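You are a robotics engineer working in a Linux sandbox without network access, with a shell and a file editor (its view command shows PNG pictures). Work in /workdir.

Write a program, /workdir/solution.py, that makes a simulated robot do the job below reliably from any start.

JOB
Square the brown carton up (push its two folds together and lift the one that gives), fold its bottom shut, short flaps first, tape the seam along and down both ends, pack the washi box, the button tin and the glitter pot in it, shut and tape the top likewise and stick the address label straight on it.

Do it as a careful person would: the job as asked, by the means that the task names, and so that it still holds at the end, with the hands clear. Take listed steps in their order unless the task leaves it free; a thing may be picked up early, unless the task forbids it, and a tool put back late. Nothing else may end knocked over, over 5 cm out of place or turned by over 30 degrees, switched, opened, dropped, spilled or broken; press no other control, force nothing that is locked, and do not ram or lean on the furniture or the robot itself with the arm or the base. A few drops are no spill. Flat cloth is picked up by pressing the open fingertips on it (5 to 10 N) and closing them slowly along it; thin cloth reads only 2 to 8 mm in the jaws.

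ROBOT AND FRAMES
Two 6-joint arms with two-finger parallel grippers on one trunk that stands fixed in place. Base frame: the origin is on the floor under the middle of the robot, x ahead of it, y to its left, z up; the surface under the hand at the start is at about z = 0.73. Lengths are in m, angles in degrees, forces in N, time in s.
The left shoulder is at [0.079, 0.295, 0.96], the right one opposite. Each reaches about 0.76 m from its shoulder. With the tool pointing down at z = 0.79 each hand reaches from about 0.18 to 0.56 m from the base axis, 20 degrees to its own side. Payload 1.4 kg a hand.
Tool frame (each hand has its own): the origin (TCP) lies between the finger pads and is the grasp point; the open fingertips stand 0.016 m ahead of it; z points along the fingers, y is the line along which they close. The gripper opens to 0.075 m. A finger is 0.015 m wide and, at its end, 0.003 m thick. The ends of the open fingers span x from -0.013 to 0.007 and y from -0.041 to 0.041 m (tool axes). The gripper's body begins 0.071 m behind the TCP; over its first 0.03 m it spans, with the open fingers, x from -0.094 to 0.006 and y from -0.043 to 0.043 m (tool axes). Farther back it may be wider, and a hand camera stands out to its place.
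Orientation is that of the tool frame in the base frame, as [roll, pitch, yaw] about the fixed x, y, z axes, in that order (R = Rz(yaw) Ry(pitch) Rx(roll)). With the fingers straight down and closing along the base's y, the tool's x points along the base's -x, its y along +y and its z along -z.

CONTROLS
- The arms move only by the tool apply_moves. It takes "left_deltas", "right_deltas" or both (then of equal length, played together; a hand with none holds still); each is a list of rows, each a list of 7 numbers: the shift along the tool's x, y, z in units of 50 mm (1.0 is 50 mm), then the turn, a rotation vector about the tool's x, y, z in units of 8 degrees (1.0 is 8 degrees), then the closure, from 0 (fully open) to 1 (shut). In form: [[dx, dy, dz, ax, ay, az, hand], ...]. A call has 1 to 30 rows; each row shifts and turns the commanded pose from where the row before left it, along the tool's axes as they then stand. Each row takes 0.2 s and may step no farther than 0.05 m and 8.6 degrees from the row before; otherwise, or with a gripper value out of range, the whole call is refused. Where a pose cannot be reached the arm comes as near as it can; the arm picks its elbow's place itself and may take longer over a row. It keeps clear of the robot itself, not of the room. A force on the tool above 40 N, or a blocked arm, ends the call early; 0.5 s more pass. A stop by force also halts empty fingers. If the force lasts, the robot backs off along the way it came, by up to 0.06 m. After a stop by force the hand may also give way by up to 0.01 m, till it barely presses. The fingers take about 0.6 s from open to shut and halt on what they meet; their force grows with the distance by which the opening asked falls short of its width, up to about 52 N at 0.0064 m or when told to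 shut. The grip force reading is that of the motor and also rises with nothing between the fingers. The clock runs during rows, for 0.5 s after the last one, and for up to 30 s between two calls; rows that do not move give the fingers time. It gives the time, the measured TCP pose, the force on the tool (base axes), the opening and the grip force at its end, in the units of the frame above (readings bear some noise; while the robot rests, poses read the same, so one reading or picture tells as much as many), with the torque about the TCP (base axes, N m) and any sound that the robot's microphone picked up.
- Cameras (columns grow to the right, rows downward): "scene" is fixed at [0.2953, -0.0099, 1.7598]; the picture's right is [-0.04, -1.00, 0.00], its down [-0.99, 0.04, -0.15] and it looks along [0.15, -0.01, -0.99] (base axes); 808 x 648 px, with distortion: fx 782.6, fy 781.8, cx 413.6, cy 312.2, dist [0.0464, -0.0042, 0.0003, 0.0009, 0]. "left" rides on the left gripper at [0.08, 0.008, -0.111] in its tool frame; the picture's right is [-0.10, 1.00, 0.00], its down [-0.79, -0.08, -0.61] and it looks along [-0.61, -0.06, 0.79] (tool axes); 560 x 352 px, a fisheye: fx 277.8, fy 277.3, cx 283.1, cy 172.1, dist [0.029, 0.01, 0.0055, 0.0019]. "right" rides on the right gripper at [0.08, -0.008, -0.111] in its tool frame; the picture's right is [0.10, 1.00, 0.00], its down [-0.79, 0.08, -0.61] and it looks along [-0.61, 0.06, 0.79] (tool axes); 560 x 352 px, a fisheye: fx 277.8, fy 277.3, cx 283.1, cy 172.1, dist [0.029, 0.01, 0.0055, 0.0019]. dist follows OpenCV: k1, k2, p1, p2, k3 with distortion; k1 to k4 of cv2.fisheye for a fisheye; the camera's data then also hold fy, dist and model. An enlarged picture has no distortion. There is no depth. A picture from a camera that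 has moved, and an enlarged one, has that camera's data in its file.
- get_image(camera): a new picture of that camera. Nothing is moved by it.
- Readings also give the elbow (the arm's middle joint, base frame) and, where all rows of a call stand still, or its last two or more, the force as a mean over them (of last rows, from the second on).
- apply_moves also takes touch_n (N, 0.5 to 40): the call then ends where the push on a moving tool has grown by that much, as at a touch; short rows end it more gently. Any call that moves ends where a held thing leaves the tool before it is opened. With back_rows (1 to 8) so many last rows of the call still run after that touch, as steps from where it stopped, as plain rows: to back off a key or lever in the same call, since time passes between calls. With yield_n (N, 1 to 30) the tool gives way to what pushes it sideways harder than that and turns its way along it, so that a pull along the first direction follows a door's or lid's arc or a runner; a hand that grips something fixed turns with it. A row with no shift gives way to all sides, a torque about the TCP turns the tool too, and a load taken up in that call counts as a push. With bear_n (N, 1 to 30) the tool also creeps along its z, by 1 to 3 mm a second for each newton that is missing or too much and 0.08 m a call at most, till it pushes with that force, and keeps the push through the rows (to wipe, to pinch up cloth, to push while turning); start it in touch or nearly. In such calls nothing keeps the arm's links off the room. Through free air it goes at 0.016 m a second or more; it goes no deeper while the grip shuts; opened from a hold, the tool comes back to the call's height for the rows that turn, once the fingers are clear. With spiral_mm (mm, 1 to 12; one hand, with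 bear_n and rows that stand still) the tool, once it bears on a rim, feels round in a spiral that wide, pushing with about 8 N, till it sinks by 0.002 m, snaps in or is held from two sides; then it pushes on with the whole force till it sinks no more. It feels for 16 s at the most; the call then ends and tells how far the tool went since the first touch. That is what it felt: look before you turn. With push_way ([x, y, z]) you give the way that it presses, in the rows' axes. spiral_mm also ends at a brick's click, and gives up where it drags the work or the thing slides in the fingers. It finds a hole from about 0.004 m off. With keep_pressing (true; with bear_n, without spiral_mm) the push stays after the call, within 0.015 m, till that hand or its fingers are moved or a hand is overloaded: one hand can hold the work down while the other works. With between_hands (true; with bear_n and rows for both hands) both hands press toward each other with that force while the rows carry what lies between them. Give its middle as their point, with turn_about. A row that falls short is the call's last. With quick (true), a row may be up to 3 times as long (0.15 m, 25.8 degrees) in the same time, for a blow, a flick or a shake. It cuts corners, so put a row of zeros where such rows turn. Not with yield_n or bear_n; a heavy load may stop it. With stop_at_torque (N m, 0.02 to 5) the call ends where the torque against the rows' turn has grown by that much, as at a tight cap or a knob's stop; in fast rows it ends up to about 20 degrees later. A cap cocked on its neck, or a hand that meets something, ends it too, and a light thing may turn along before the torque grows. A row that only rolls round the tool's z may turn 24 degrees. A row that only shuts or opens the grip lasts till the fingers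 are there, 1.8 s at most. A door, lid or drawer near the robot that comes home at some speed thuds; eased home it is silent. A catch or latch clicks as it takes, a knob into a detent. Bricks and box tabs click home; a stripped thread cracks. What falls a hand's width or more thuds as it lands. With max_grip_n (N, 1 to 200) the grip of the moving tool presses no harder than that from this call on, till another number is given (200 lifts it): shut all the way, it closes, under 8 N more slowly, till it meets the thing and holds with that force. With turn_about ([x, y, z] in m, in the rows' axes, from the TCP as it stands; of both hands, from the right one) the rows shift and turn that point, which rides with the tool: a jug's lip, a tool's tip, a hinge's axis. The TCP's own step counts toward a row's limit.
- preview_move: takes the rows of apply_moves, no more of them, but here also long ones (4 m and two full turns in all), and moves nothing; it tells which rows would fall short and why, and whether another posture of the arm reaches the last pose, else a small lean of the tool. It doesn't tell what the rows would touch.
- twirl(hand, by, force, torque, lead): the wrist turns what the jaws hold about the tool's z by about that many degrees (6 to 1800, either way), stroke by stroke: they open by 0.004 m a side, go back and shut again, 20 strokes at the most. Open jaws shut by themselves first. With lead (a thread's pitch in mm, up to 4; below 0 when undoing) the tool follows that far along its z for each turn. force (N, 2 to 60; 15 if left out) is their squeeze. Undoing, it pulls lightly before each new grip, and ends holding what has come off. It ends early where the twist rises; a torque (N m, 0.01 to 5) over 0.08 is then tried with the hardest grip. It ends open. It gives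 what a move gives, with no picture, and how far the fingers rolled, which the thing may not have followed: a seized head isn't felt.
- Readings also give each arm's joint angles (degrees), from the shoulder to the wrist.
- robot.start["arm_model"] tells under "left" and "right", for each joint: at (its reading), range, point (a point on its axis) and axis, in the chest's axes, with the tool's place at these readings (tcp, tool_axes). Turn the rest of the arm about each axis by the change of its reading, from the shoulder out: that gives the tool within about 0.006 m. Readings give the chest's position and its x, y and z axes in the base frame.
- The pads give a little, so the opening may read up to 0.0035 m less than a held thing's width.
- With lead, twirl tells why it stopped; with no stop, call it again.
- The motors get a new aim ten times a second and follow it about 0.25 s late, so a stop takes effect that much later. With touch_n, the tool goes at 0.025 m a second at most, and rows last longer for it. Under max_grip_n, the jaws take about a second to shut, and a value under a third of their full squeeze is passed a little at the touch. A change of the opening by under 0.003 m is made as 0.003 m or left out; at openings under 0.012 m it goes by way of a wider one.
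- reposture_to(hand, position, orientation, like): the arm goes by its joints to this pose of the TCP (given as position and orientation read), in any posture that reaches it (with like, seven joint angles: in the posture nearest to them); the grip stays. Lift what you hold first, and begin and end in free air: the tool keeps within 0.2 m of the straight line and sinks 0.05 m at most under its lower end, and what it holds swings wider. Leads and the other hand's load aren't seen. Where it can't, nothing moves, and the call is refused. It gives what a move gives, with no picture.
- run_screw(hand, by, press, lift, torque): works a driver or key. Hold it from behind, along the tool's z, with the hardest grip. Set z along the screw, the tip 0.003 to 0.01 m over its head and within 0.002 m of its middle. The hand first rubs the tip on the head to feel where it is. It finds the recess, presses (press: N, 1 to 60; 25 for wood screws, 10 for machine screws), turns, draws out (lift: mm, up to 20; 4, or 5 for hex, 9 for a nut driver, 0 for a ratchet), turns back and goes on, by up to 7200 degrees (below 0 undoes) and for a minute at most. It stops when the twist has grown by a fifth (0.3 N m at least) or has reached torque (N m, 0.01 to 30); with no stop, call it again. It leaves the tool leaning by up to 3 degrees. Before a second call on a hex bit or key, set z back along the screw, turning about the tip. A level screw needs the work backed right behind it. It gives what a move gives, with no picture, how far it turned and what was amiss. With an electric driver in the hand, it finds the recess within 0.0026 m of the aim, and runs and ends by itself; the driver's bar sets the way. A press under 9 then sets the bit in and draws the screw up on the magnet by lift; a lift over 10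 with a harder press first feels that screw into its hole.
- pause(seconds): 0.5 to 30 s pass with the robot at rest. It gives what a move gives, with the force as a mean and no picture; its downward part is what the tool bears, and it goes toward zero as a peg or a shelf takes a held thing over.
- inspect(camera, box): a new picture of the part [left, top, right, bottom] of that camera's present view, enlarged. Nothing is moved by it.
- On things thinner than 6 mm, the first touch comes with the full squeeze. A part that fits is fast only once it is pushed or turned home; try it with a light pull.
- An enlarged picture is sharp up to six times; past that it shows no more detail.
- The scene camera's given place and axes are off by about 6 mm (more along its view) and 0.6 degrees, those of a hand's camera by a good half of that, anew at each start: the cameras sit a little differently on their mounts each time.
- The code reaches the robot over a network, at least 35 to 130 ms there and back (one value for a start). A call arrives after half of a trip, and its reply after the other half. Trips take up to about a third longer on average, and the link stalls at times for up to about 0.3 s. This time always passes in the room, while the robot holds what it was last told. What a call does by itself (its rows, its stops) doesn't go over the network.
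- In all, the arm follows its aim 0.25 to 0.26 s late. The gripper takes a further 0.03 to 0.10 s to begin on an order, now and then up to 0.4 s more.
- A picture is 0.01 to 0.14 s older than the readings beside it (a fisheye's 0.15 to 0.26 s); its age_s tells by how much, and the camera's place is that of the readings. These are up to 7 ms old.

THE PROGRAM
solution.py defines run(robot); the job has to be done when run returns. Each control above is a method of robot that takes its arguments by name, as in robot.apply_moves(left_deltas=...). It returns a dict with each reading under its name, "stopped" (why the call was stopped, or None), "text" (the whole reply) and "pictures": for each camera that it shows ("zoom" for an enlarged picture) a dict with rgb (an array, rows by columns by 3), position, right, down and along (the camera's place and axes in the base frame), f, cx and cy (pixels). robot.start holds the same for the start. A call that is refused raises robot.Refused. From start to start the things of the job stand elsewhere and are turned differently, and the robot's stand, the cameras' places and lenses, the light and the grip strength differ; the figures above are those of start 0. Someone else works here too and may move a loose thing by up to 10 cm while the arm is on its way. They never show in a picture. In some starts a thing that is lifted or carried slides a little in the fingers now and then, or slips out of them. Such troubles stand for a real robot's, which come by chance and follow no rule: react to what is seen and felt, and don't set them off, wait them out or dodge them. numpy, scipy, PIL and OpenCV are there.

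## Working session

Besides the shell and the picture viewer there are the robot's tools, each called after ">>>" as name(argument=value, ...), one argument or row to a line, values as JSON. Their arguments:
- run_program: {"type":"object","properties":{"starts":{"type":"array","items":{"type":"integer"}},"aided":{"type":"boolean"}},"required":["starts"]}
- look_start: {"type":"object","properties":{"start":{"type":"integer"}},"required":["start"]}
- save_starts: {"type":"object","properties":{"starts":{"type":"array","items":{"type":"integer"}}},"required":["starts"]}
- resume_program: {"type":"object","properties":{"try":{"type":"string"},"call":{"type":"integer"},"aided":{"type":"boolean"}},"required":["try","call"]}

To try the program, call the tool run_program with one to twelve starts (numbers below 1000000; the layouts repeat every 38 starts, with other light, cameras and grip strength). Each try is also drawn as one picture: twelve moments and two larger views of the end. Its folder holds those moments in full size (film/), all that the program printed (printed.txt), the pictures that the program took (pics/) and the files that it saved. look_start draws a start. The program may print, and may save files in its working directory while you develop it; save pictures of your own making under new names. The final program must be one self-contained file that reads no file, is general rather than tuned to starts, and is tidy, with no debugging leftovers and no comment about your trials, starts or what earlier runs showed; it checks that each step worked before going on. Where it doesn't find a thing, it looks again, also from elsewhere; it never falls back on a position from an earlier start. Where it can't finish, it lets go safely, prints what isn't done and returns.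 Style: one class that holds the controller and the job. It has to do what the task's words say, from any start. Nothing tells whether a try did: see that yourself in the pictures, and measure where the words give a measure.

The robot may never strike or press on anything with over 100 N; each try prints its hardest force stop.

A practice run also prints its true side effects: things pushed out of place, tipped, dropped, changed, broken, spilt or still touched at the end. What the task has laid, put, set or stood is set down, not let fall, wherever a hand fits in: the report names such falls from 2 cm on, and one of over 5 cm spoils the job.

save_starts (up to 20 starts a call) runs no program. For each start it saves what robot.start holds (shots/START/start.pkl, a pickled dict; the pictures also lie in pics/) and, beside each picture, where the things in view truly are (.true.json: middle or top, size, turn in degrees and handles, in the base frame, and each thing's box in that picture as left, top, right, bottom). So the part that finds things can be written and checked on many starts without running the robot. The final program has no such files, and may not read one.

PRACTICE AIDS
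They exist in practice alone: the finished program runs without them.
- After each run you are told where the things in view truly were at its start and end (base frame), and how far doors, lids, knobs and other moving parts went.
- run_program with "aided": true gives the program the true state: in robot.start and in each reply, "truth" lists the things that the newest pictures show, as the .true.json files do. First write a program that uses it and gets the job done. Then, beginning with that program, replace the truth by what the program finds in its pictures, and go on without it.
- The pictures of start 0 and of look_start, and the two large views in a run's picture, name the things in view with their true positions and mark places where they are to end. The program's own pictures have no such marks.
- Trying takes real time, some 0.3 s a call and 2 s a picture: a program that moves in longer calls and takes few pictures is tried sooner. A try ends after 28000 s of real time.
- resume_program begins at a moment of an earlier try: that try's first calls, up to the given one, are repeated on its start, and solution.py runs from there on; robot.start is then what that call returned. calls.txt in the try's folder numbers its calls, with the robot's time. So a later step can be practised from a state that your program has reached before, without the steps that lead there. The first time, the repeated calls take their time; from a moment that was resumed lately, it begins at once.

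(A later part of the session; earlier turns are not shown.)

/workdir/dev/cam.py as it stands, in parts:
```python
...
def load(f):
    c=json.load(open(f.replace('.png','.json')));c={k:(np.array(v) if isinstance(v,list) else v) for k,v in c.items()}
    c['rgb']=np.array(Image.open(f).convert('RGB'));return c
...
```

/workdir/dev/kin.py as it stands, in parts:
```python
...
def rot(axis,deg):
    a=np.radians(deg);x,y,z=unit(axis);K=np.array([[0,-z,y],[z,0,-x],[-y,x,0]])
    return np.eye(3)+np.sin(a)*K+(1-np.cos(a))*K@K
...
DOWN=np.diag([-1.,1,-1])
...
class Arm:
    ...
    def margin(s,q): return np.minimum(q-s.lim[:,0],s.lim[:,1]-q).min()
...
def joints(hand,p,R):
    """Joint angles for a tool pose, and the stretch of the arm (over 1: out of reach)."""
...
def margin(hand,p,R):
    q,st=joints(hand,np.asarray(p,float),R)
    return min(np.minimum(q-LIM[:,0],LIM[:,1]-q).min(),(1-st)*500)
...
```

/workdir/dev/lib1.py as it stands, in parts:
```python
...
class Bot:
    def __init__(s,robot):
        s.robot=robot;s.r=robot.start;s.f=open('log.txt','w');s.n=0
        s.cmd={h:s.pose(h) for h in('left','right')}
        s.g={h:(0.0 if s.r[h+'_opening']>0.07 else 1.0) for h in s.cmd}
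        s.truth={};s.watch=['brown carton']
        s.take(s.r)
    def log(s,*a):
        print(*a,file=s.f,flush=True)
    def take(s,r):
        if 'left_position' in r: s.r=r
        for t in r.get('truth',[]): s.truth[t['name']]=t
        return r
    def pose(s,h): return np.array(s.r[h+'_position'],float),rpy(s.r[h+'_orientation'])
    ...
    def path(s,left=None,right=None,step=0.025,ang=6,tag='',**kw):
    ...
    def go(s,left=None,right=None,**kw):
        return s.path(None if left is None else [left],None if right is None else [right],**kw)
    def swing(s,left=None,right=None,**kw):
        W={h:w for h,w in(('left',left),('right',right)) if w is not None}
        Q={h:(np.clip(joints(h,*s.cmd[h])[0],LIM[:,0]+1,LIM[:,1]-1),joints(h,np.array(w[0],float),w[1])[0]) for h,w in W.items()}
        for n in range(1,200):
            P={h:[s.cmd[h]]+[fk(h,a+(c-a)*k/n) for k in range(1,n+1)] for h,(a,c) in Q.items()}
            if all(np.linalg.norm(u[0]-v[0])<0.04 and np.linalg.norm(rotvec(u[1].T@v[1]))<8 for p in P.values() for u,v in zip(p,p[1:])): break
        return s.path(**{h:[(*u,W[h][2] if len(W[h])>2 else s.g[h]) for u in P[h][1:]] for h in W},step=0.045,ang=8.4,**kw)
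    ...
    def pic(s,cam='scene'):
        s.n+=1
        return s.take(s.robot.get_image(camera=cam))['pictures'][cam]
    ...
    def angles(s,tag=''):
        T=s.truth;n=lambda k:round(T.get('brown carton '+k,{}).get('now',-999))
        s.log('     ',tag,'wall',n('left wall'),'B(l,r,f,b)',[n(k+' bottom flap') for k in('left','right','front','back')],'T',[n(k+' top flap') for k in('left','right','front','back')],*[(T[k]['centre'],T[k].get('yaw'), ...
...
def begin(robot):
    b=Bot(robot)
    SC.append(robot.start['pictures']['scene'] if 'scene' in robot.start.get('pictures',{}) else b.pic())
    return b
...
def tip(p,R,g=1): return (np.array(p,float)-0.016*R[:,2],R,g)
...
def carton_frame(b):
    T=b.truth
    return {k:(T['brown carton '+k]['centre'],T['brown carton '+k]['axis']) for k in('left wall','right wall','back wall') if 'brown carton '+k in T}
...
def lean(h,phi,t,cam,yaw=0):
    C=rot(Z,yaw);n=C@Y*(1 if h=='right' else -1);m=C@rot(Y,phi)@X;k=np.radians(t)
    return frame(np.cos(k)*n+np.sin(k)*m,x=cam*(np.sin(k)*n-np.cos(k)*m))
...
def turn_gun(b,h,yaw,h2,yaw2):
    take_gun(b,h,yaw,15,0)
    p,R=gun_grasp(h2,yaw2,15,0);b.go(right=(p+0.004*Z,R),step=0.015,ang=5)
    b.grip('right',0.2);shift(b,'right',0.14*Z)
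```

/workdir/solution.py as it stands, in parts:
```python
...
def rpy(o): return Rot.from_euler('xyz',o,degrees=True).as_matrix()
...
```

```bash
cd /workdir; cat solution.py | tail -50; cat dev/mk.sh; cat dev/lg; cat dev/mont.py; cat dev/cam.py; ls runs; ls runs/027*; cat runs/027*/calls.txt | tail -30; cat shots/22/pics/*scene*.true.json | head -c 5000
```

```text
def stand_up(b,crease,yaw,goal,hand='right',cam=-1,L=0.176):
    C=rot(Z,yaw);ex=C@X
    def held(cr,p,g=1,d=0.06): R=pitched(p,C,cam);return (cr-d*R[:,2],R,g)
    R=pitched(50,C,cam);edge=crease-0.08*ex
    p0=edge+0.03*ex+0.012*Z
    b.swing(**{hand:(p0-0.07*ex+0.04*Z,R,0)})
    b.go(**{hand:(p0-0.05*ex,R,0)});b.go(**{hand:(p0,R,0)},step=0.01);b.angles()
    b.go(**{hand:held(crease+0.005*Z,50,0.5)},step=0.008);b.angles()
    b.go(**{hand:held(crease+0.005*Z,50,1)},max_grip_n=20);b.angles();b.pic()
    E=np.array([goal[0]-0.083,goal[1],0.73]);r=np.hypot(L,0.163);a0=np.degrees(np.arctan2(0.163,L))
    at=lambda a,dr=0:E+(r+dr)*(-np.cos(np.radians(a0+a))*X+np.sin(np.radians(a0+a))*Z)
    b.go(**{hand:held(crease+0.05*Z-0.04*ex,60)},step=0.015);b.angles()
    C=np.eye(3)
    b.go(**{hand:held(at(30),80)},step=0.015);b.angles();b.pic()
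    for a in(45,60,75,90):
        b.go(**{hand:held(at(a,-0.002),80 if a<70 else 75)},step=0.015);b.angles()
    b.pic()
    b.grip(hand,0.5);b.go(**{hand:(b.cmd[hand][0]-0.05*b.cmd[hand][1][:,2],)});b.pic();b.angles()
def lean(h,phi,t,cam,yaw=0):
    C=rot(Z,yaw);n=C@Y*(1 if h=='right' else -1);m=C@rot(Y,phi)@X;k=np.radians(t)
    return frame(np.cos(k)*n+np.sin(k)*m,x=cam*(np.sin(k)*n-np.cos(k)*m))
def gun_grasp(h,yaw,beta,rev,ug=0.035):
    G=rot(Z,yaw);return np.array([h[0],h[1],0.752])+G@[ug,0,0],G@grasp_R(beta,rev)
def take_gun(b,h,yaw,beta,rev):
    p,R=gun_grasp(h,yaw,beta,rev)
    b.swing(right=(p+0.14*Z,R,0.2));b.go(right=(p+0.05*Z,R));settle(b,'right',p+0.05*Z,n=1)
    shift(b,'right',-0.05*Z,step=0.015);b.grip('right',1,max_grip_n=200)
def turn_gun(b,h,yaw,h2,yaw2):
    take_gun(b,h,yaw,15,0)
    p,R=gun_grasp(h2,yaw2,15,0);b.go(right=(p+0.004*Z,R),step=0.015,ang=5)
    b.grip('right',0.2);shift(b,'right',0.14*Z)
def run(robot):
    b=begin(robot);b.watch=['brown carton back wall']
    c=np.array([0.446,-0.11,0.908])
    R={'right':lean('right',82,48,1),'left':rot(X,-30)@rot(Y,-3)@DOWN}
    L=lambda u,v,y=0.06:tip(c+[-0.087+u,y,v],R['left'])
    bar=c+[0.03,0.052,0]
    b.cmd={'left':L(0.035,0.032)[:2],'right':tip(bar-0.02*Z,R['right'])[:2]}
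    b.go(right=tip(bar+[0.01,-0.03,0.12],R['right']));b.angles()
    R['right']=lean('right',75,50,1)
    def at(a,r=0.06,y=0.03):
        k=np.radians(a);return tip(c+0.082*X+r*(-np.sin(k)*X+np.cos(k)*Z)+y*Y,R['right'])
    b.go(right=at(-15,0.12));b.go(right=at(-30,0.07));b.angles()
    b.path(right=[at(a) for a in(-15,0,15,30,45,55)],step=0.012);b.angles()
    b.path(left=[L(0.05,0.015),L(0.06,-0.01)],right=[at(75),at(100)],step=0.012);b.angles()
    b.go(left=(b.cmd['left'][0]+0.1*Z,),right=(b.cmd['right'][0]+0.1*Z,));b.angles()
    b.go(right=(b.cmd['right'][0]+[0,-0.2,0.03],))
    b.log(carton_frame(b));b.pic()
    turn_gun(b,[0.456,-0.455],-21,[0.42,-0.6],35)
    b.pic();b.log(b.truth.get('red tape gun'))
#!/bin/bash
cd /workdir; cat dev/kin.py dev/lib1.py - > solution.py; python3 -m py_compile solution.py
#!/bin/bash
cd /workdir; d=$(ls -d runs/* | sort -V | tail -1); echo $d; f=$(find $d -name log.txt); cut -c1-${2:-260} $f | tail -${1:-60}
import sys,glob,os
from PIL import Image, ImageDraw
# usage: mont.py run pattern [cols] [width]
def last(): return sorted(glob.glob('/workdir/runs/*'),key=lambda p:int(os.path.basename(p).split('_')[0]))[-1]
run=sys.argv[1]
run=last() if run=='L' else glob.glob(f'/workdir/runs/{int(run):03d}_*')[0]
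fs=[]
for p in sys.argv[2].split(','): fs+=sorted(glob.glob(f'{run}/{p}'))
cols=int(sys.argv[3]) if len(sys.argv)>3 else 2
w=int(sys.argv[4]) if len(sys.argv)>4 else 700
if len(sys.argv)>5: fs=eval('fs['+sys.argv[5]+']')
ims=[Image.open(f).convert('RGB') for f in fs]
ims=[i.resize((w,int(i.height*w/i.width)),Image.LANCZOS) for i in ims]
rows=[ims[i:i+cols] for i in range(0,len(ims),cols)]
H=sum(max(i.height for i in r) for r in rows)
W=Image.new('RGB',(w*cols,H));y=0;k=0
for r in rows:
    for j,i in enumerate(r):
        W.paste(i,(j*w,y));ImageDraw.Draw(W).text((j*w+3,y+3),os.path.basename(fs[k]),fill=(255,255,0));k+=1
    y+=max(i.height for i in r)
W.save('/workdir/tmp/m.png');print(run,len(fs),W.size)
import json,numpy as np,cv2
from PIL import Image
def load(f):
    c=json.load(open(f.replace('.png','.json')));c={k:(np.array(v) if isinstance(v,list) else v) for k,v in c.items()}
    c['rgb']=np.array(Image.open(f).convert('RGB'));return c
def project(c,P):
    d=np.asarray(P,float)-c['position'];x,y,z=d@c['right'],d@c['down'],d@c['along']
    k=c.get('dist')
    if c.get('model')=='fisheye':
        r=np.hypot(x,y)+1e-12;t=np.arctan2(r,z);s=t*(1+k[0]*t**2+k[1]*t**4+k[2]*t**6+k[3]*t**8)/r;a,b=x*s,y*s
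    else:
        a,b=x/z,y/z
        if k is not None:
            r=a*a+b*b;s=1+k[0]*r+k[1]*r*r+k[4]*r**3
            a,b=a*s+2*k[2]*a*b+k[3]*(r+2*a*a),b*s+k[2]*(r+2*b*b)+2*k[3]*a*b
    return np.stack([c['cx']+c['f']*a,c['cy']+c.get('fy',c['f'])*b],-1)
def ortho(c,o,u,v,ur,vr,res):
    U,V=np.meshgrid(np.arange(ur[0],ur[1],res),np.arange(vr[1],vr[0],-res))
    m=project(c,np.array(o)+U[...,None]*np.array(u)+V[...,None]*np.array(v)).astype(np.float32)
    return cv2.remap(c['rgb'],m[...,0],m[...,1],cv2.INTER_LINEAR)
def grid(im,ur,vr,res,g=0.02):
    im=im.copy()
    for u in np.arange(np.ceil(ur[0]/g)*g,ur[1],g):
        x=int(round((u-ur[0])/res));im[:,x]=im[:,x]//2+[0,120,120];cv2.putText(im,f'{u*1000:.0f}',(x+1,10),0,0.35,(0,0,255))
    for v in np.arange(np.ceil(vr[0]/g)*g+1e-6,vr[1],g):
        y=min(im.shape[0]-1,int(round((vr[1]-v)/res)));im[y]=im[y]//2+[0,120,120];cv2.putText(im,f'{v*1000:.0f}',(0,y-1),0,0.35,(0,0,255))
    return im
003_start30
004_start30
005_start2
006_start33
007_start33
008_start33
009_start33
010_start15
011_start26
012_start26
013_start26
014_start26
015_start22
016_start22
017_start22
018_start22
019_start22
020_start22
021_start22
022_start22
023_start22
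024_start22
025_start22
026_start22
027_start22
calls.txt
film
film.png
log.txt
pics
printed.txt
solution.py
75 128.9 s apply_moves
76 133.9 s apply_moves
77 133.9 s get_image
78 136.7 s apply_moves
79 136.8 s get_image
80 138.4 s apply_moves
81 141.5 s apply_moves
82 144.2 s apply_moves
83 145.6 s apply_moves
84 146.8 s apply_moves
85 147.9 s apply_moves
86 149.1 s apply_moves
87 149.2 s get_image
88 151.0 s apply_moves
89 152.2 s apply_moves
90 153.3 s apply_moves
91 156.1 s apply_moves
92 157.8 s apply_moves
93 159.2 s apply_moves
94 161.6 s apply_moves
95 161.7 s get_image
96 164.5 s apply_moves
97 165.8 s apply_moves
98 166.6 s apply_moves
99 168.0 s apply_moves
100 169.2 s apply_moves
101 172.2 s apply_moves
102 173.9 s apply_moves
103 175.7 s apply_moves
104 175.8 s get_image
{"time_s": 0.0, "things": [{"name": "brown carton", "centre": [0.484, -0.094, 0.732], "size": [0.22, 0.096, 0.004], "yaw": -91.0, "tilt": 0, "foot_top_z": [0.73, 0.733], "box": [314, 315, 436, 448]}, {"name": "washi box", "centre": [0.57, 0.227, 0.75], "size": [0.1, 0.046, 0.028], "yaw": -108.0, "tilt": 0, "foot_top_z": [0.736, 0.764], "box": [174, 169, 260, 254]}, {"name": "brown carton inside", "top": [0.442, -0.094, 0.813], "size": [0.208, 0.148], "yaw": -91.0}, {"name": "button tin", "centre": [0.664, 0.248, 0.752], "size": [0.052, 0.052, 0.032], "yaw": -95.0, "tilt": 0, "foot_top_z": [0.736, 0.768], "box": [218, 119, 264, 167]}, {"name": "glitter pot", "centre": [0.641, 0.162, 0.761], "size": [0.042, 0.042, 0.05], "yaw": -105.0, "tilt": 0, "foot_top_z": [0.736, 0.786], "box": [271, 159, 310, 206]}, {"name": "address label", "centre": [0.765, 0.175, 0.811], "size": [0.076, 0.114, 0.0], "yaw": -105.0, "tilt": 0, "foot_top_z": [0.81, 0.812], "box": [271, 30, 381, 127]}, {"name": "brown carton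 left bottom flap", "centre": [0.4, -0.063, 0.738], "handles": [[0.367, -0.088, 0.739]], "moves": "turns", "axis": [-0.01, -1.0, 0.03], "pivot": [0.44, -0.063, 0.738], "now": 0.0, "shut_open": [90.0, 0.0], "box": [297, 382, 435, 508]}, {"name": "brown carton front bottom flap", "centre": [0.395, -0.093, 0.732], "handles": [[0.364, -0.057, 0.732]], "moves": "turns", "axis": [0.01, 1.0, 0.0], "pivot": [0.436, -0.093, 0.732], "now": 0.0, "shut_open": [90.0, 0.0], "box": [336, 447, 448, 538]}, {"name": "brown carton back bottom flap", "centre": [0.393, -0.253, 0.741], "handles": [[0.361, -0.288, 0.741]], "moves": "turns", "axis": [-0.01, -1.0, 0.0], "pivot": [0.434, -0.253, 0.741], "now": 0.0, "shut_open": [90.0, 0.0], "box": [405, 449, 614, 612]}, {"name": "brown carton left wall", "centre": [0.485, -0.064, 0.738], "moves": "turns", "axis": [-1.0, 0.01, 0.0], "pivot": [0.484, -0.144, 0.739], "now": 2.0, "shut_open": [90.0, 0.0], "box": [315, 316, 472, 445]}, {"name": "brown carton back wall", "centre": [0.482, -0.254, 0.741], "moves": "turns", "axis": [-1.0, 0.01, 0.0], "pivot": [0.481, -0.364, 0.739], "now": 178.0, "shut_open": [90.0, 0.0], "box": [435, 373, 653, 545]}, {"name": "brown carton left top flap", "centre": [0.57, -0.065, 0.738], "handles": [[0.602, -0.065, 0.738]], "moves": "turns", "axis": [0.01, 1.0, -0.03], "pivot": [0.529, -0.065, 0.738], "now": 0.0, "shut_open": [90.0, 0.0], "box": [356, 263, 501, 375]}, {"name": "brown carton front top flap", "centre": [0.573, -0.095, 0.732], "handles": [[0.605, -0.096, 0.732]], "moves": "turns", "axis": [-0.01, -1.0, 0.0], "pivot": [0.532, -0.095, 0.732], "now": 0.0, "shut_open": [90.0, 0.0], "box": [389, 261, 506, 375]}, {"name": "brown carton back top flap", "centre": [0.571, -0.255, 0.741], "handles": [[0.603, -0.255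, 0.741]], "moves": "turns", "axis": [0.01, 1.0, 0.0], "pivot": [0.53, -0.255, 0.741], "now": 0.0, "shut_open": [90.0, 0.0], "box": [477, 316, 678, 463]}]}
```

View /workdir/start0/pics/000_scene.png

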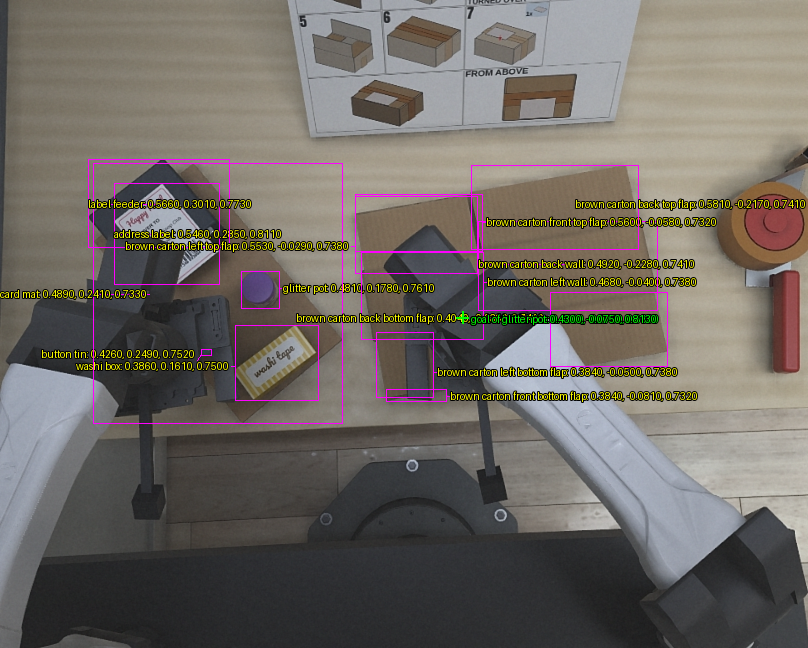

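View /workdir/runs/027_start22/film.png

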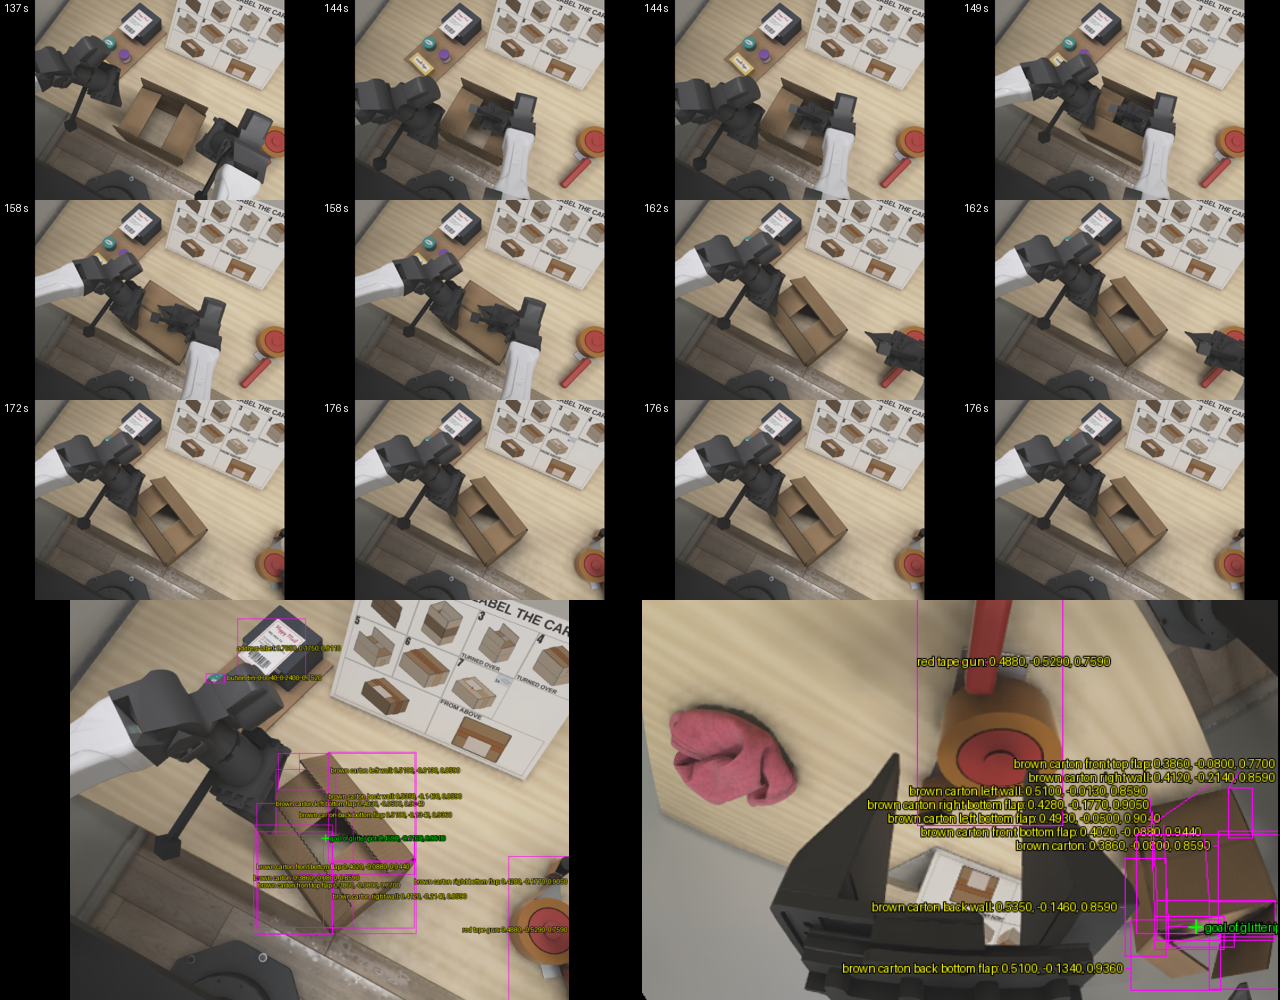

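```bash
cd /workdir; cat runs/027_start22/log.txt | cut -c1-250; ls tmp; ls runs/027_start22/film runs/027_start22/pics; cat runs/027_start22/printed.txt | head -30
```

```text
  1 151.0  r  [ 486  -95 1040] e [2 4 1] [ 0 -1  0] F [-2  0 -2] o 0.0 q [8, 28, 73, 63, 50, 101] 
       wall 90 B(l,r,f,b) [86, 87, 42, 1] T [0, -999, -2, 5] ([0.53, -0.112, 0.859], None, None)
  2 152.2  r  [ 554  -86 1041] e [-2  5  5] [1 0 1] F [-6  0 -2] o 0.0 q [9, 43, 49, 66, 51, 100] 
  3 153.3  r  [ 559  -85 1000] e [-1  5 19] [ 2 -2  1] F [-1 -3 20] o 0.0 q [8, 42, 61, 54, 51, 100] 
       wall 90 B(l,r,f,b) [84, 85, 31, 15] T [1, 0, -1, 17] ([0.554, -0.111, 0.855], None, None)
  4 156.1  r  [475 -86 963] e [0 4 8] [ 1 -2  2] F [ 6 -1  3] o 0.0 q [10, 24, 98, 34, 52, 101] 
       wall 91 B(l,r,f,b) [89, 88, 35, 68] T [1, 0, 2, 5] ([0.537, -0.119, 0.859], None, None)
  5 157.8  l  [391 -48 933] e [-28  -6  21] [-4  6 -2] F [-5  6 18] o 0.0 q [34, 40, 70, 53, 60, 39] 
  5 157.8  r  [477 -87 934] e [11  4 24] [ 2 -5  1] F [ 3 -7 20] o 0.0 q [10, 25, 106, 21, 52, 102] 
       wall 92 B(l,r,f,b) [90, 90, 57, 90] T [1, 0, 1, 4] ([0.536, -0.121, 0.859], None, None)
  6 159.2  l  [ 416  -46 1015] e [-3 -4  3] [-2 -1 -1] F [-6  4 -2] o 0.0 q [34, 42, 45, 71, 66, 38] 
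  6 159.2  r  [ 467  -88 1012] e [1 2 3] [ 1 -1  1] F [ 1  1 -3] o 0.0 q [10, 20, 92, 45, 52, 102] 
       wall 92 B(l,r,f,b) [88, 88, 26, 45] T [1, 0, 0, 5] ([0.535, -0.146, 0.859], None, None)
  7 161.6  r  [ 468 -291 1040] e [2 0 0] [0 0 0] F [-6  2 -2] o 0.0 q [-19, 31, 68, 83, 48, 65] 
{'left wall': ([0.51, -0.013, 0.859], [0.0, 0.0, 1.0]), 'right wall': ([0.412, -0.214, 0.859], [0.0, 0.0, 1.0]), 'back wall': ([0.535, -0.146, 0.859], [0.0, 0.0, 1.0])}
  9 164.5  r  [ 490 -459  892] e [1 9 0] [2 1 0] F [-5  2  1] o 0.0598 q [-21, 41, 68, 57, 88, 1] 
 10 165.8  r  [ 489 -460  802] e [0 7 0] [1 1 1] F [0 0 3] o 0.0598 q [-21, 46, 80, 40, 89, 0] 
 11 166.6 settle r  [ 492 -468  802] e [ 3  6 -1] [1 0 0] F [-6  3  0] o 0.0598 q [-22, 47, 80, 39, 89, -1] 
 12 168.0  r  [ 490 -468  754] e [1 7 1] [1 1 0] F [0 0 1] o 0.0598 q [-22, 52, 82, 32, 89, -1] 
 13 169.2  r  [ 491 -470  753] e [2 5 1] [1 0 0] F [-6  2  3] o 0.0218 q [-22, 52, 82, 32, 89, -1] 
 14 172.2  r  [ 450 -579  755] e [ 1  1 -1] [-1  1 -1] F [-5  4 -2] o 0.0218 q [-35, 58, 70, 48, 77, -69] 
 15 173.9  r  [ 450 -579  755] e [ 1  1 -1] [-1  1  0] F [ 1 -1  0] o 0.0598 q [-35, 58, 70, 48, 77, -70] 
 16 175.7  r  [ 455 -581  890] e [ 7 -1 -6] [0 0 0] F [ 0  0 -2] o 0.0598 q [-35, 51, 50, 74, 76, -70] 
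{'name': 'red tape gun', 'centre': [0.488, -0.529, 0.759], 'size': [0.307, 0.125, 0.058], 'yaw': 36.0, 'tilt': 0, 'foot_top_z': [0.73, 0.788], 'handles': [[0.422, -0.598, 0.759]]}
m.png
m0.png
m1.png
s1.py
s2.py
s3.py
tab.py
runs/027_start22/film:
00_137s.png
01_144s.png
02_144s.png
03_149s.png
04_158s.png
05_158s.png
06_162s.png
07_162s.png
08_172s.png
09_176s.png
10_176s.png
11_176s.png

runs/027_start22/pics:
116_scene.json
116_scene.png
125_scene.json
125_scene.png
135_scene.json
135_scene.png
```

```bash
cd /workdir; cat > tmp/s1.py <<'E'
exec(open('dev/kin.py').read());exec(open('dev/lib1.py').read())
c=np.array([0.446,-0.11,0.908])
for phi,t in((85,62),(80,62),(75,62),(90,62),(90,55),(100,60)):
    R=lean('right',phi,t,1)
    print(phi,t,[round(margin('right',*tip(c+[0.082-u,0,v],R)[:2])) for u,v in((0.04,0.13),(-0.045,0.11),(-0.045,0.055),(0,0.055),(0.055,0),(0.035,-0.005))])
for phi,t,cam in((90,48,1),(80,48,1),(70,48,1),(90,45,-1),(80,45,-1),(70,45,-1),(80,60,-1),(80,60,1),(70,60,1)):
    R=lean('left',phi,t,cam)
    print(phi,t,cam,[round(margin('left',*tip(c+[0,y,v],R)[:2])) for y,v in((0.0,0.1),(0,0),(0.08,0),(0.08,0.1))],joints('left',*tip(c,R)[:2])[0].round())
E
python3 tmp/s1.py
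```

```text
85 62 [5, -28, -4, 16, 18, 18]
80 62 [14, -12, 13, 19, 18, 18]
75 62 [18, 5, 20, 19, 17, 18]
90 62 [-5, -45, -21, 6, 18, 18]
90 55 [1, -36, -13, 11, 20, 20]
100 60 [-27, -72, -51, -18, 15, 12]
90 48 1 [-14, -14, -3, -3] [ 33.  40.  82.  31.  56. 132.]
80 48 1 [-12, -12, -2, -2] [ 35.  36.  91.  19.  62. 130.]
70 48 1 [-9, -9, -1, -1] [ 36.  33.  99.   8.  67. 127.]
90 45 -1 [2, 46, 49, 26] [ 39.  45.  63.  40.  57. -41.]
80 45 -1 [29, 61, 56, 40] [ 41.  38.  77.  27.  63. -43.]
70 45 -1 [52, 68, 62, 53] [ 43.  32.  88.  15.  70. -47.]
80 60 -1 [-17, 29, 45, 20] [ 45.  48.  53.  51.  76. -44.]
80 60 1 [-11, -11, -3, -3] [ 38.  37.  80.  36.  72. 129.]
70 60 1 [-10, -10, -2, -2] [ 40.  33.  91.  23.  79. 128.]
```

```bash
cd /workdir; dev/mk.sh <<'E'
def run(robot):
    b=begin(robot);b.watch=['brown carton back wall','brown carton right wall']
    c=np.array([0.446,-0.11,0.908])
    R={'right':lean('right',82,48,1),'left':rot(X,-30)@rot(Y,-3)@DOWN}
    L=lambda u,v,y=0.06:tip(c+[-0.087+u,y,v],R['left'])
    bar=c+[0.03,0.052,0]
    b.cmd={'left':L(0.035,0.032)[:2],'right':tip(bar-0.02*Z,R['right'])[:2]}
    b.go(right=tip(bar+[0.01,-0.03,0.12],R['right']));b.angles()
    F=lambda u,v,phi=75,y=0.0:tip(c+[0.082-u,y,v],lean('right',phi,62,1))
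    b.path(right=[F(-0.045,0.11),F(-0.045,0.055)]);b.angles()
    b.path(right=[F(-0.01,0.055),F(0.02,0.05),F(0.04,0.035,80)],step=0.012);b.angles()
    b.path(right=[F(0.05,0.01,85),F(0.045,-0.015,92),F(0.035,-0.012,95)],step=0.012);b.angles();b.pic()
    b.path(left=[L(0.05,0.025),L(0.058,0.0),L(0.058,-0.025)],step=0.012);b.angles();b.pic()
    b.go(left=(b.cmd['left'][0]+[-0.02,0,0.11],));b.angles()
    b.go(right=F(0.02,0.1,80));b.angles()
    b.go(right=(b.cmd['right'][0]+[0,-0.2,0.03],))
    b.log(carton_frame(b));b.pic()
    turn_gun(b,[0.456,-0.455],-21,[0.42,-0.6],35)
    b.pic();b.log(b.truth.get('red tape gun'));b.log(carton_frame(b))
E
```

```text
(no output)
```

>>> resume_program(
  try="026_start22",
  call=87,
  aided=true,
)

```text
start 22: the program ran to its end; ended at 163 s after 9 calls; force stops 0; side effects: none; picture: runs/028_start22/film.png
truly, at the start (base frame, m): brown carton middle [0.484, -0.094, 0.732], turned -91.0 degrees; washi box middle [0.57, 0.227, 0.75], turned -108.0 degrees; brown carton inside top [0.442, -0.094, 0.813], turned -91.0 degrees; button tin middle [0.664, 0.248, 0.752], turned -95.0 degrees; glitter pot middle [0.641, 0.162, 0.761], turned -105.0 degrees; address label middle [0.765, 0.175, 0.811], turned -105.0 degrees; brown carton left bottom flap middle [0.4, -0.063, 0.738], turned to 0.0 degrees (shut 90.0, open 0.0); brown carton front bottom flap middle [0.395, -0.093, 0.732], turned to 0.0 degrees (shut 90.0, open 0.0); brown carton back bottom flap middle [0.393, -0.253, 0.741], turned to 0.0 degrees (shut 90.0, open 0.0); brown carton left wall middle [0.485, -0.064, 0.738], turned to 2.0 degrees (shut 90.0, open 0.0); brown carton back wall middle [0.482, -0.254, 0.741], turned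 to 178.0 degrees (shut 90.0, open 0.0); brown carton left top flap middle [0.57, -0.065, 0.738], turned to 0.0 degrees (shut 90.0, open 0.0); brown carton front top flap middle [0.573, -0.095, 0.732], turned to 0.0 degrees (shut 90.0, open 0.0); brown carton back top flap middle [0.571, -0.255, 0.741], turned to 0.0 degrees (shut 90.0, open 0.0)
truly, at the end (base frame, m): brown carton middle [0.331, -0.09, 0.859], turned -101.0 degrees; washi box middle [0.57, 0.227, 0.75], turned -108.0 degrees; brown carton inside top [0.412, -0.105, 0.901], turned -101.0 degrees; button tin middle [0.664, 0.248, 0.752], turned -95.0 degrees; glitter pot middle [0.641, 0.162, 0.761], turned -105.0 degrees; address label middle [0.765, 0.175, 0.811], turned -105.0 degrees; brown carton back bottom flap middle [0.475, -0.116, 0.944], turned to 24.9 degrees (shut 90.0, open 0.0); brown carton front bottom flap middle [0.357, -0.095, 0.938], turned to 40.3 degrees (shut 90.0, open 0.0); brown carton left bottom flap middle [0.425, -0.035, 0.906], turned to 86.1 degrees (shut 90.0, open 0.0); brown carton left wall middle [0.433, 0.005, 0.859], turned to 90.0 degrees (shut 90.0, open 0.0); brown carton back wall middle [0.492, -0.12, 0.859], turned to 90.0 degrees (shut 90.0, open 0.0); brown carton right bottom flap middle [0.399, -0.175, 0.906], turned to 86.3 degrees (shut 90.0, open 0.0); brown carton right wall middle [0.391, -0.215, 0.859], turned to 90.0 degrees (shut 90.0, open 0.0); brown carton left top flap middle [0.432, 0.005, 0.774], turned to 0.5 degrees (shut 90.0, open 0.0); brown carton front top flap middle [0.332, -0.09, 0.77], turned to 1.4 degrees (shut 90.0, open 0.0); brown carton back top flap middle [0.493, -0.12, 0.77], turned to -1.2 degrees (shut 90.0,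 open 0.0)
truly, parts that move: brown carton left bottom flap turns from 90 (shut) to 0 (open) degrees: 0 at the start, 0 to 98.7 on the way, 86.1 at the end; brown carton front bottom flap turns from 90 (shut) to 0 (open) degrees: 0 at the start, 0 to 84.9 on the way, 40.3 at the end; brown carton back bottom flap turns from 90 (shut) to 0 (open) degrees: 0 at the start, 0 to 52.8 on the way, 24.9 at the end; brown carton left wall turns from 90 (shut) to 0 (open) degrees: 2 at the start, 2 to 90.7 on the way, 90 at the end; brown carton back wall turns from 90 (shut) to 0 (open) degrees: 178 at the start, 89.3 to 178 on the way, 90 at the end; brown carton left top flap turns from 90 (shut) to 0 (open) degrees: 0 at the start, 0 to 0.5 on the way, 0.5 at the end; brown carton front top flap turns from 90 (shut) to 0 (open) degrees: 0 at the start, -6.3 to 1.8 on the way, 1.4 at the end; brown carton back top flap turns from 90 (shut) to 0 (open) degrees: 0 at the start, -1.2 to 5.3 on the way, -1.2 at the end
```

```bash
cd /workdir; dev/lg 40 230; python3 dev/mont.py L 'pics/*scene.png' 3 500 '-4:-1'
```

```text
runs/028_start22
  1 151.0  r  [ 486  -95 1040] e [2 4 1] [ 0 -1  0] F [-2  0 -2] o 0.0 q [8, 28, 73, 63, 50, 101] 
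       wall 90 B(l,r,f,b) [86, 87, 42, 1] T [0, -999, -2, 5] ([0.53, -0.112, 0.859], None, None) ([0.45, -0.226, 0.859], None, None)
  2 152.9  r  [ 559 -112  979] e [-10   6   2] [1 2 0] F [6 0 5] o 0.0 q [8, 44, 55, 63, 63, 99] 
       wall 90 B(l,r,f,b) [86, 87, 42, 1] T [0, -999, -1, 5] ([0.53, -0.112, 0.859], None, None) ([0.45, -0.226, 0.859], None, None)
  3 155.1  r  [ 496 -115  967] e [11  2 10] [ 0 -4  1] F [ 5 -2 10] o 0.0 q [9, 27, 85, 50, 64, 99] 
       wall 91 B(l,r,f,b) [86, 87, 43, 28] T [0, -999, 0, 0] ([0.516, -0.121, 0.859], None, None) ([0.423, -0.224, 0.859], None, None)
  4 157.1  r  [ 511 -107  926] e [17 10 16] [ 3 -6  0] F [ 2 -1  9] o 0.0 q [9, 42, 70, 62, 59, 100] 
       wall 90 B(l,r,f,b) [87, 87, 44, 47] T [0, -999, 2, -1] ([0.515, -0.12, 0.859], None, None) ([0.422, -0.223, 0.859], None, None)
  6 159.3  l  [398 -47 920] e [-19  -5  24] [-4  3 -2] F [-8  7 25] o 0.0 q [34, 39, 73, 48, 62, 39] 
       wall 90 B(l,r,f,b) [89, 89, 85, 53] T [0, -999, -6, -1] ([0.526, -0.121, 0.859], None, None) ([0.433, -0.224, 0.859], None, None)
  8 161.0  l  [ 392  -45 1007] e [-4 -3  0] [-1 -1 -2] F [ 1  0 -1] o 0.0 q [35, 36, 57, 66, 66, 39] 
       wall 90 B(l,r,f,b) [86, 86, 40, 25] T [0, -999, 2, -1] ([0.488, -0.123, 0.862], None, None) ([0.387, -0.217, 0.856], None, None)
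  9 162.6  r  [ 504 -113 1022] e [-1  5  0] [1 0 1] F [ 2 -1 -2] o 0.0 q [9, 32, 64, 70, 62, 100] 
       wall 90 B(l,r,f,b) [86, 86, 40, 25] T [0, -999, 1, -1] ([0.492, -0.12, 0.859], None, None) ([0.391, -0.215, 0.859], None, None)
UNREACHABLE  right [ 0.5055 -0.2731  1.0452] [-12.  40.  45.  92.  61.  76.] 0.9633591219602772
/workdir/runs/028_start22 2 (1500, 400)
```

View /workdir/tmp/m.png

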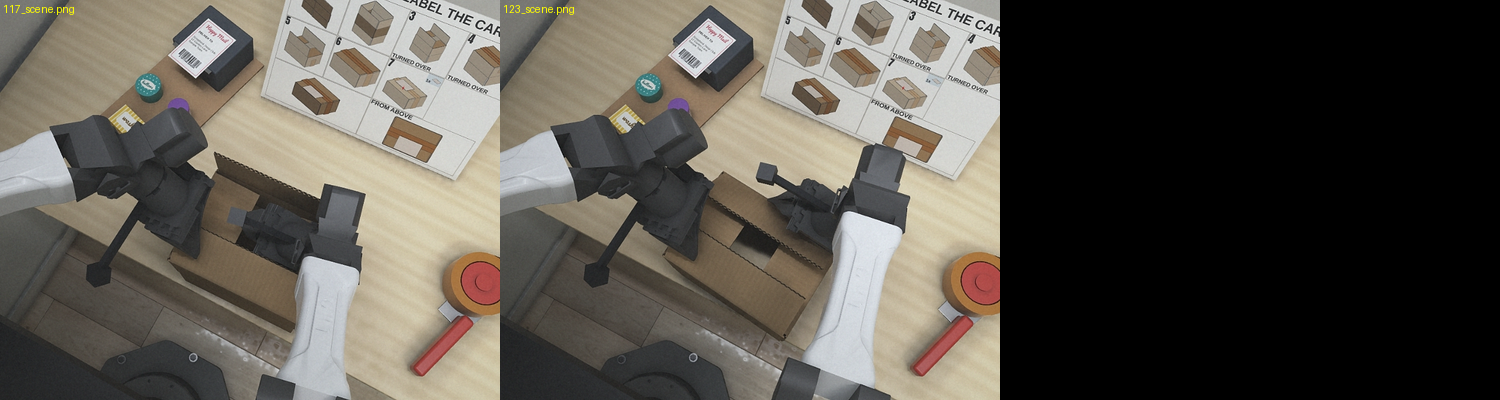

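```bash
cd /workdir; cat > tmp/s1.py <<'E'
exec(open('dev/kin.py').read());exec(open('dev/lib1.py').read())
c=np.array([0.446,-0.11,0.908])
for a,p in((30,10),(30,20),(30,30),(40,20),(20,20),(20,30)):
    R=rot(X,a)@rot(Y,-p)@DOWN
    print(a,p,[round(margin('right',*tip(c+[0.082-u,0.025,v],R)[:2])) for u,v in((0.04,0.13),(-0.035,0.11),(-0.035,0.055),(0,0.055),(0.055,0),(0.035,-0.005))])
E
python3 tmp/s1.py
dev/mk.sh <<'E'
def run(robot):
    b=begin(robot);b.watch=['brown carton back wall','brown carton right wall']
    c=np.array([0.446,-0.11,0.908])
    R={'right':lean('right',82,48,1),'left':rot(X,-30)@rot(Y,-3)@DOWN}
    L=lambda u,v,y=0.06:tip(c+[-0.087+u,y,v],R['left'])
    bar=c+[0.03,0.052,0]
    b.cmd={'left':L(0.035,0.032)[:2],'right':tip(bar-0.02*Z,R['right'])[:2]}
    b.go(right=tip(bar+[0.01,-0.04,0.12],R['right']));b.angles()
    F=lambda u,v,p=22,y=0.025:tip(c+[0.082-u,y,v],rot(X,30)@rot(Y,-p)@DOWN)
    b.swing(right=F(0.0,0.14,30,-0.02))
    b.path(right=[F(-0.035,0.11),F(-0.035,0.06)]);b.angles()
    b.path(right=[F(-0.01,0.06),F(0.02,0.055),F(0.045,0.04,15)],step=0.012);b.angles();b.pic()
    b.path(left=[L(0.05,0.025),L(0.058,0.0),L(0.058,-0.025)],right=[F(0.055,0.02,12),F(0.06,0,10),F(0.06,-0.025,10)],step=0.012);b.angles();b.pic()
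    b.go(left=(b.cmd['left'][0]+[-0.02,0,0.11],),right=F(0.03,0.1,20));b.angles()
    b.go(right=(b.cmd['right'][0]+[-0.05,-0.2,0.0],))
    b.log(carton_frame(b));b.pic()
    turn_gun(b,[0.456,-0.455],-21,[0.42,-0.6],35)
    b.pic();b.log(b.truth.get('red tape gun'));b.log(carton_frame(b))
E
```

```text
30 10 [-2, -48, -23, 7, 40, 38]
30 20 [25, -9, 18, 37, 57, 55]
30 30 [42, 31, 51, 55, 67, 72]
40 20 [35, 10, 36, 47, 58, 57]
20 20 [14, -26, 1, 28, 48, 47]
20 30 [33, 13, 41, 46, 64, 63]
```

>>> resume_program(
  try="026_start22",
  call=87,
  aided=true,
)

```text
start 22: the program ran to its end; ended at 154 s after 2 calls; force stops 0; side effects: swap carton front bottom is still touched; picture: runs/029_start22/film.png
truly, at the start (base frame, m): brown carton middle [0.484, -0.094, 0.732], turned -91.0 degrees; washi box middle [0.57, 0.227, 0.75], turned -108.0 degrees; brown carton inside top [0.442, -0.094, 0.813], turned -91.0 degrees; button tin middle [0.664, 0.248, 0.752], turned -95.0 degrees; glitter pot middle [0.641, 0.162, 0.761], turned -105.0 degrees; address label middle [0.765, 0.175, 0.811], turned -105.0 degrees; brown carton left bottom flap middle [0.4, -0.063, 0.738], turned to 0.0 degrees (shut 90.0, open 0.0); brown carton front bottom flap middle [0.395, -0.093, 0.732], turned to 0.0 degrees (shut 90.0, open 0.0); brown carton back bottom flap middle [0.393, -0.253, 0.741], turned to 0.0 degrees (shut 90.0, open 0.0); brown carton left wall middle [0.485, -0.064, 0.738], turned to 2.0 degrees (shut 90.0, open 0.0); brown carton back wall middle [0.482, -0.254, 0.741], turned to 178.0 degrees (shut 90.0, open 0.0); brown carton left top flap middle [0.57, -0.065, 0.738], turned to 0.0 degrees (shut 90.0, open 0.0); brown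 carton front top flap middle [0.573, -0.095, 0.732], turned to 0.0 degrees (shut 90.0, open 0.0); brown carton back top flap middle [0.571, -0.255, 0.741], turned to 0.0 degrees (shut 90.0, open 0.0)
truly, at the end (base frame, m): brown carton middle [0.366, -0.116, 0.859], turned -89.0 degrees; washi box middle [0.57, 0.227, 0.75], turned -108.0 degrees; brown carton inside top [0.448, -0.115, 0.901], turned -89.0 degrees; button tin middle [0.664, 0.248, 0.752], turned -95.0 degrees; glitter pot middle [0.641, 0.162, 0.761], turned -105.0 degrees; address label middle [0.765, 0.175, 0.811], turned -105.0 degrees; brown carton front bottom flap middle [0.393, -0.116, 0.937], turned to 41.8 degrees (shut 90.0, open 0.0); brown carton left bottom flap middle [0.447, -0.043, 0.906], turned to 86.1 degrees (shut 90.0, open 0.0); brown carton back bottom flap middle [0.529, -0.113, 0.948], turned to 0.9 degrees (shut 90.0, open 0.0); brown carton left wall middle [0.446, -0.003, 0.859], turned to 90.2 degrees (shut 90.0, open 0.0); brown carton right bottom flap middle [0.449, -0.186, 0.906], turned to 86.6 degrees (shut 90.0, open 0.0); brown carton back wall middle [0.53, -0.113, 0.859], turned to 89.8 degrees (shut 90.0, open 0.0); brown carton left top flap middle [0.446, -0.003, 0.774], turned to 0.5 degrees (shut 90.0, open 0.0); brown carton front top flap middle [0.365, -0.116, 0.77], turned to -1.5 degrees (shut 90.0, open 0.0); brown carton right wall middle [0.45, -0.226, 0.859], turned to 90.2 degrees (shut 90.0, open 0.0); brown carton back top flap middle [0.527, -0.113, 0.77], turned to 4.2 degrees (shut 90.0, open 0.0)
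truly, parts that move: brown carton left bottom flap turns from 90 (shut) to 0 (open) degrees: 0 at the start, 0 to 98.7 on the way, 86.1 at the end; brown carton front bottom flap turns from 90 (shut) to 0 (open) degrees: 0 at the start, 0 to 43.8 on the way, 41.8 at the end; brown carton back bottom flap turns from 90 (shut) to 0 (open) degrees: 0 at the start, 0 to 1.5 on the way, 0.9 at the end; brown carton left wall turns from 90 (shut) to 0 (open) degrees: 2 at the start, 2 to 90.2 on the way, 90.2 at the end; brown carton back wall turns from 90 (shut) to 0 (open) degrees: 178 at the start, 89.8 to 178 on the way, 89.8 at the end; brown carton left top flap turns from 90 (shut) to 0 (open) degrees: 0 at the start, 0 to 0.5 on the way, 0.5 at the end; brown carton front top flap turns from 90 (shut) to 0 (open) degrees: 0 at the start, -1.5 to 0 on the way, -1.5 at the end; brown carton back top flap turns from 90 (shut) to 0 (open) degrees: 0 at the start, 0 to 5.3 on the way, 4.2 at the end
```

```bash
cd /workdir; dev/lg 40 230; python3 dev/mont.py L 'pics/*scene.png' 3 500 '1:4'
```

```text
runs/029_start22
  1 151.0  r  [ 487 -105 1041] e [2 4 1] [ 0 -1  0] F [-4  0 -2] o 0.0 q [7, 28, 73, 64, 49, 99] 
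       wall 90 B(l,r,f,b) [86, 87, 42, 1] T [0, -999, -2, 4] ([0.53, -0.113, 0.859], None, None) ([0.45, -0.226, 0.859], None, None)
  2 154.0  r  [ 515 -132 1060] e [-5  5  0] [2 2 0] F [7 1 3] o 0.0 q [11, 26, 63, 55, 69, 27] 
UNREACHABLE  right [ 0.557  -0.0924  1.0308] [14. 57. 14. 79. 69. 26.] 1.0013763734479049Traceback (most recent call last):
    fh = fp.fileno()
         ^^^^^^^^^
AttributeError: '_idat' object has no attribute 'fileno'

During handling of the above exception, another exception occurred:

Traceback (most recent call last):
  File "/workdir/dev/mont.py", line 21, in <module>
    W.save('/workdir/tmp/m.png');print(run,len(fs),W.size)
    ~~~~~~^^^^^^^^^^^^^^^^^^^^^^
ValueError: cannot write empty image
```

View /workdir/tmp/m.png

```bash
cd /workdir; cat > dev/dry.py <<'E'
# dry run of solution.py on an ideal robot: python3 dev/dry.py [run call] (poses from state.pkl of a run if present)
import sys,pickle,glob,os
import numpy as np
from scipy.spatial.transform import Rotation as Rot
os.chdir('/workdir/tmp');sys.path.insert(0,'/workdir')
import solution as S
class Fake:
    Refused=Exception
    def __init__(s):
        s.start=pickle.load(open('/workdir/shots/22/start.pkl','rb'));s.r=dict(s.start)
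        if len(sys.argv)>1:
            st=pickle.load(open(glob.glob(f'/workdir/runs/{int(sys.argv[1]):03d}_*/state.pkl')[0],'rb'))
            s.r.update(st[int(sys.argv[2]) if len(sys.argv)>2 else -1]);s.start=dict(s.r)
    def apply_moves(s,**k):
        for h in('left','right'):
            p=np.array(s.r[h+'_position']);R=S.rpy(s.r[h+'_orientation'])
            for row in k.get(h+'_deltas',[]):
                p=p+R@np.array(row[:3])*0.05;R=R@Rot.from_rotvec(np.array(row[3:6])*8,degrees=True).as_matrix();s.r['clock']+=0.2/(len(k)>1 and 'left_deltas' in k and 'right_deltas' in k and 2 or 1)
            s.r[h+'_position']=list(p);s.r[h+'_orientation']=list(Rot.from_matrix(R).as_euler('xyz',degrees=True))
            s.r[h+'_joint angles']=list(np.insert(S.joints(h,p,R)[0],2,0))
        s.r['stopped']=None;s.r['clock']+=0.6;return dict(s.r)
    def get_image(s,camera): return dict(s.r)
    def pause(s,**k): return dict(s.r)
    def inspect(s,**k): return dict(s.r,pictures={'zoom':None})
try: S.run(Fake());print('dry ok')
except SystemExit: print(open('log.txt').read().splitlines()[-1])
E
python3 - <<'E'
s=open('/workdir/dev/lib1.py').read()
s=s.replace("        if 'left_position' in r: s.r=r\n","        if 'left_position' in r: s.r=r\n        s.st.append({k:v for k,v in s.r.items() if k not in('pictures','text','truth')}|{'truth':list(s.truth.values())});pickle.dump(s.st,open('state.pkl','wb'))\n")
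s=s.replace("s.truth={};s.watch","s.st=[];s.truth={};s.watch")
open('/workdir/dev/lib1.py','w').write(s)
E
dev/mk.sh <<'E'
def run(robot):
    b=begin(robot);b.watch=['brown carton back wall','brown carton right wall']
    c=np.array([0.446,-0.11,0.908])
    R={'right':lean('right',82,48,1),'left':rot(X,-30)@rot(Y,-3)@DOWN}
    L=lambda u,v,y=0.06:tip(c+[-0.087+u,y,v],R['left'])
    bar=c+[0.03,0.052,0]
    b.cmd={'left':L(0.035,0.032)[:2],'right':tip(bar-0.02*Z,R['right'])[:2]}
    b.go(right=tip(bar+[0.01,-0.04,0.12],R['right']));b.angles()
    F=lambda u,v,p=22,y=0.025:tip(c+[0.082-u,y,v],rot(X,30)@rot(Y,-p)@DOWN)
    b.swing(right=F(0.0,0.14,30,-0.02))
    b.path(right=[F(-0.035,0.11,28),F(-0.035,0.06)]);b.angles()
    b.path(right=[F(-0.01,0.06),F(0.02,0.055),F(0.045,0.04,15)],step=0.012);b.angles();b.pic()
    b.path(left=[L(0.05,0.025),L(0.058,0.0),L(0.058,-0.025)],right=[F(0.055,0.02,12),F(0.06,0,10),F(0.06,-0.025,10)],step=0.012);b.angles();b.pic()
    b.go(left=(b.cmd['left'][0]+[-0.02,0,0.11],),right=F(0.03,0.1,20));b.angles()
    b.go(right=(b.cmd['right'][0]+[-0.05,-0.2,0.0],))
    b.log(carton_frame(b));b.pic()
    turn_gun(b,[0.456,-0.455],-21,[0.42,-0.6],35)
    b.pic();b.log(b.truth.get('red tape gun'));b.log(carton_frame(b))
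E
python3 dev/dry.py
```

```text
UNREACHABLE settle right [ 0.4048 -0.7119  0.5743] [-50. 106.  14.  47.  83. -28.] 1.0062009730420673
```

```bash
cd /workdir; cat >> dev/lib1.py <<'E'
def setcmd(b,**k):
    for h,w in k.items():
        b.cmd[h]=(np.array(w[0],float),w[1])
        if len(w)>2: b.g[h]=w[2]
        if type(b.robot).__name__=='Fake': b.robot.r[h+'_position']=list(w[0]);b.robot.r[h+'_orientation']=list(Rot.from_matrix(w[1]).as_euler('xyz',degrees=True))
E
sed -n '/^def run/,$p' solution.py | sed "s/b.cmd={'left':L(0.035,0.032)\[:2\],'right':tip(bar-0.02\*Z,R\['right'\])\[:2\]}/setcmd(b,left=L(0.035,0.032),right=tip(bar-0.02*Z,R['right']))/" > tmp/r.py; dev/mk.sh < tmp/r.py; python3 dev/dry.py
```

```text
dry ok
```

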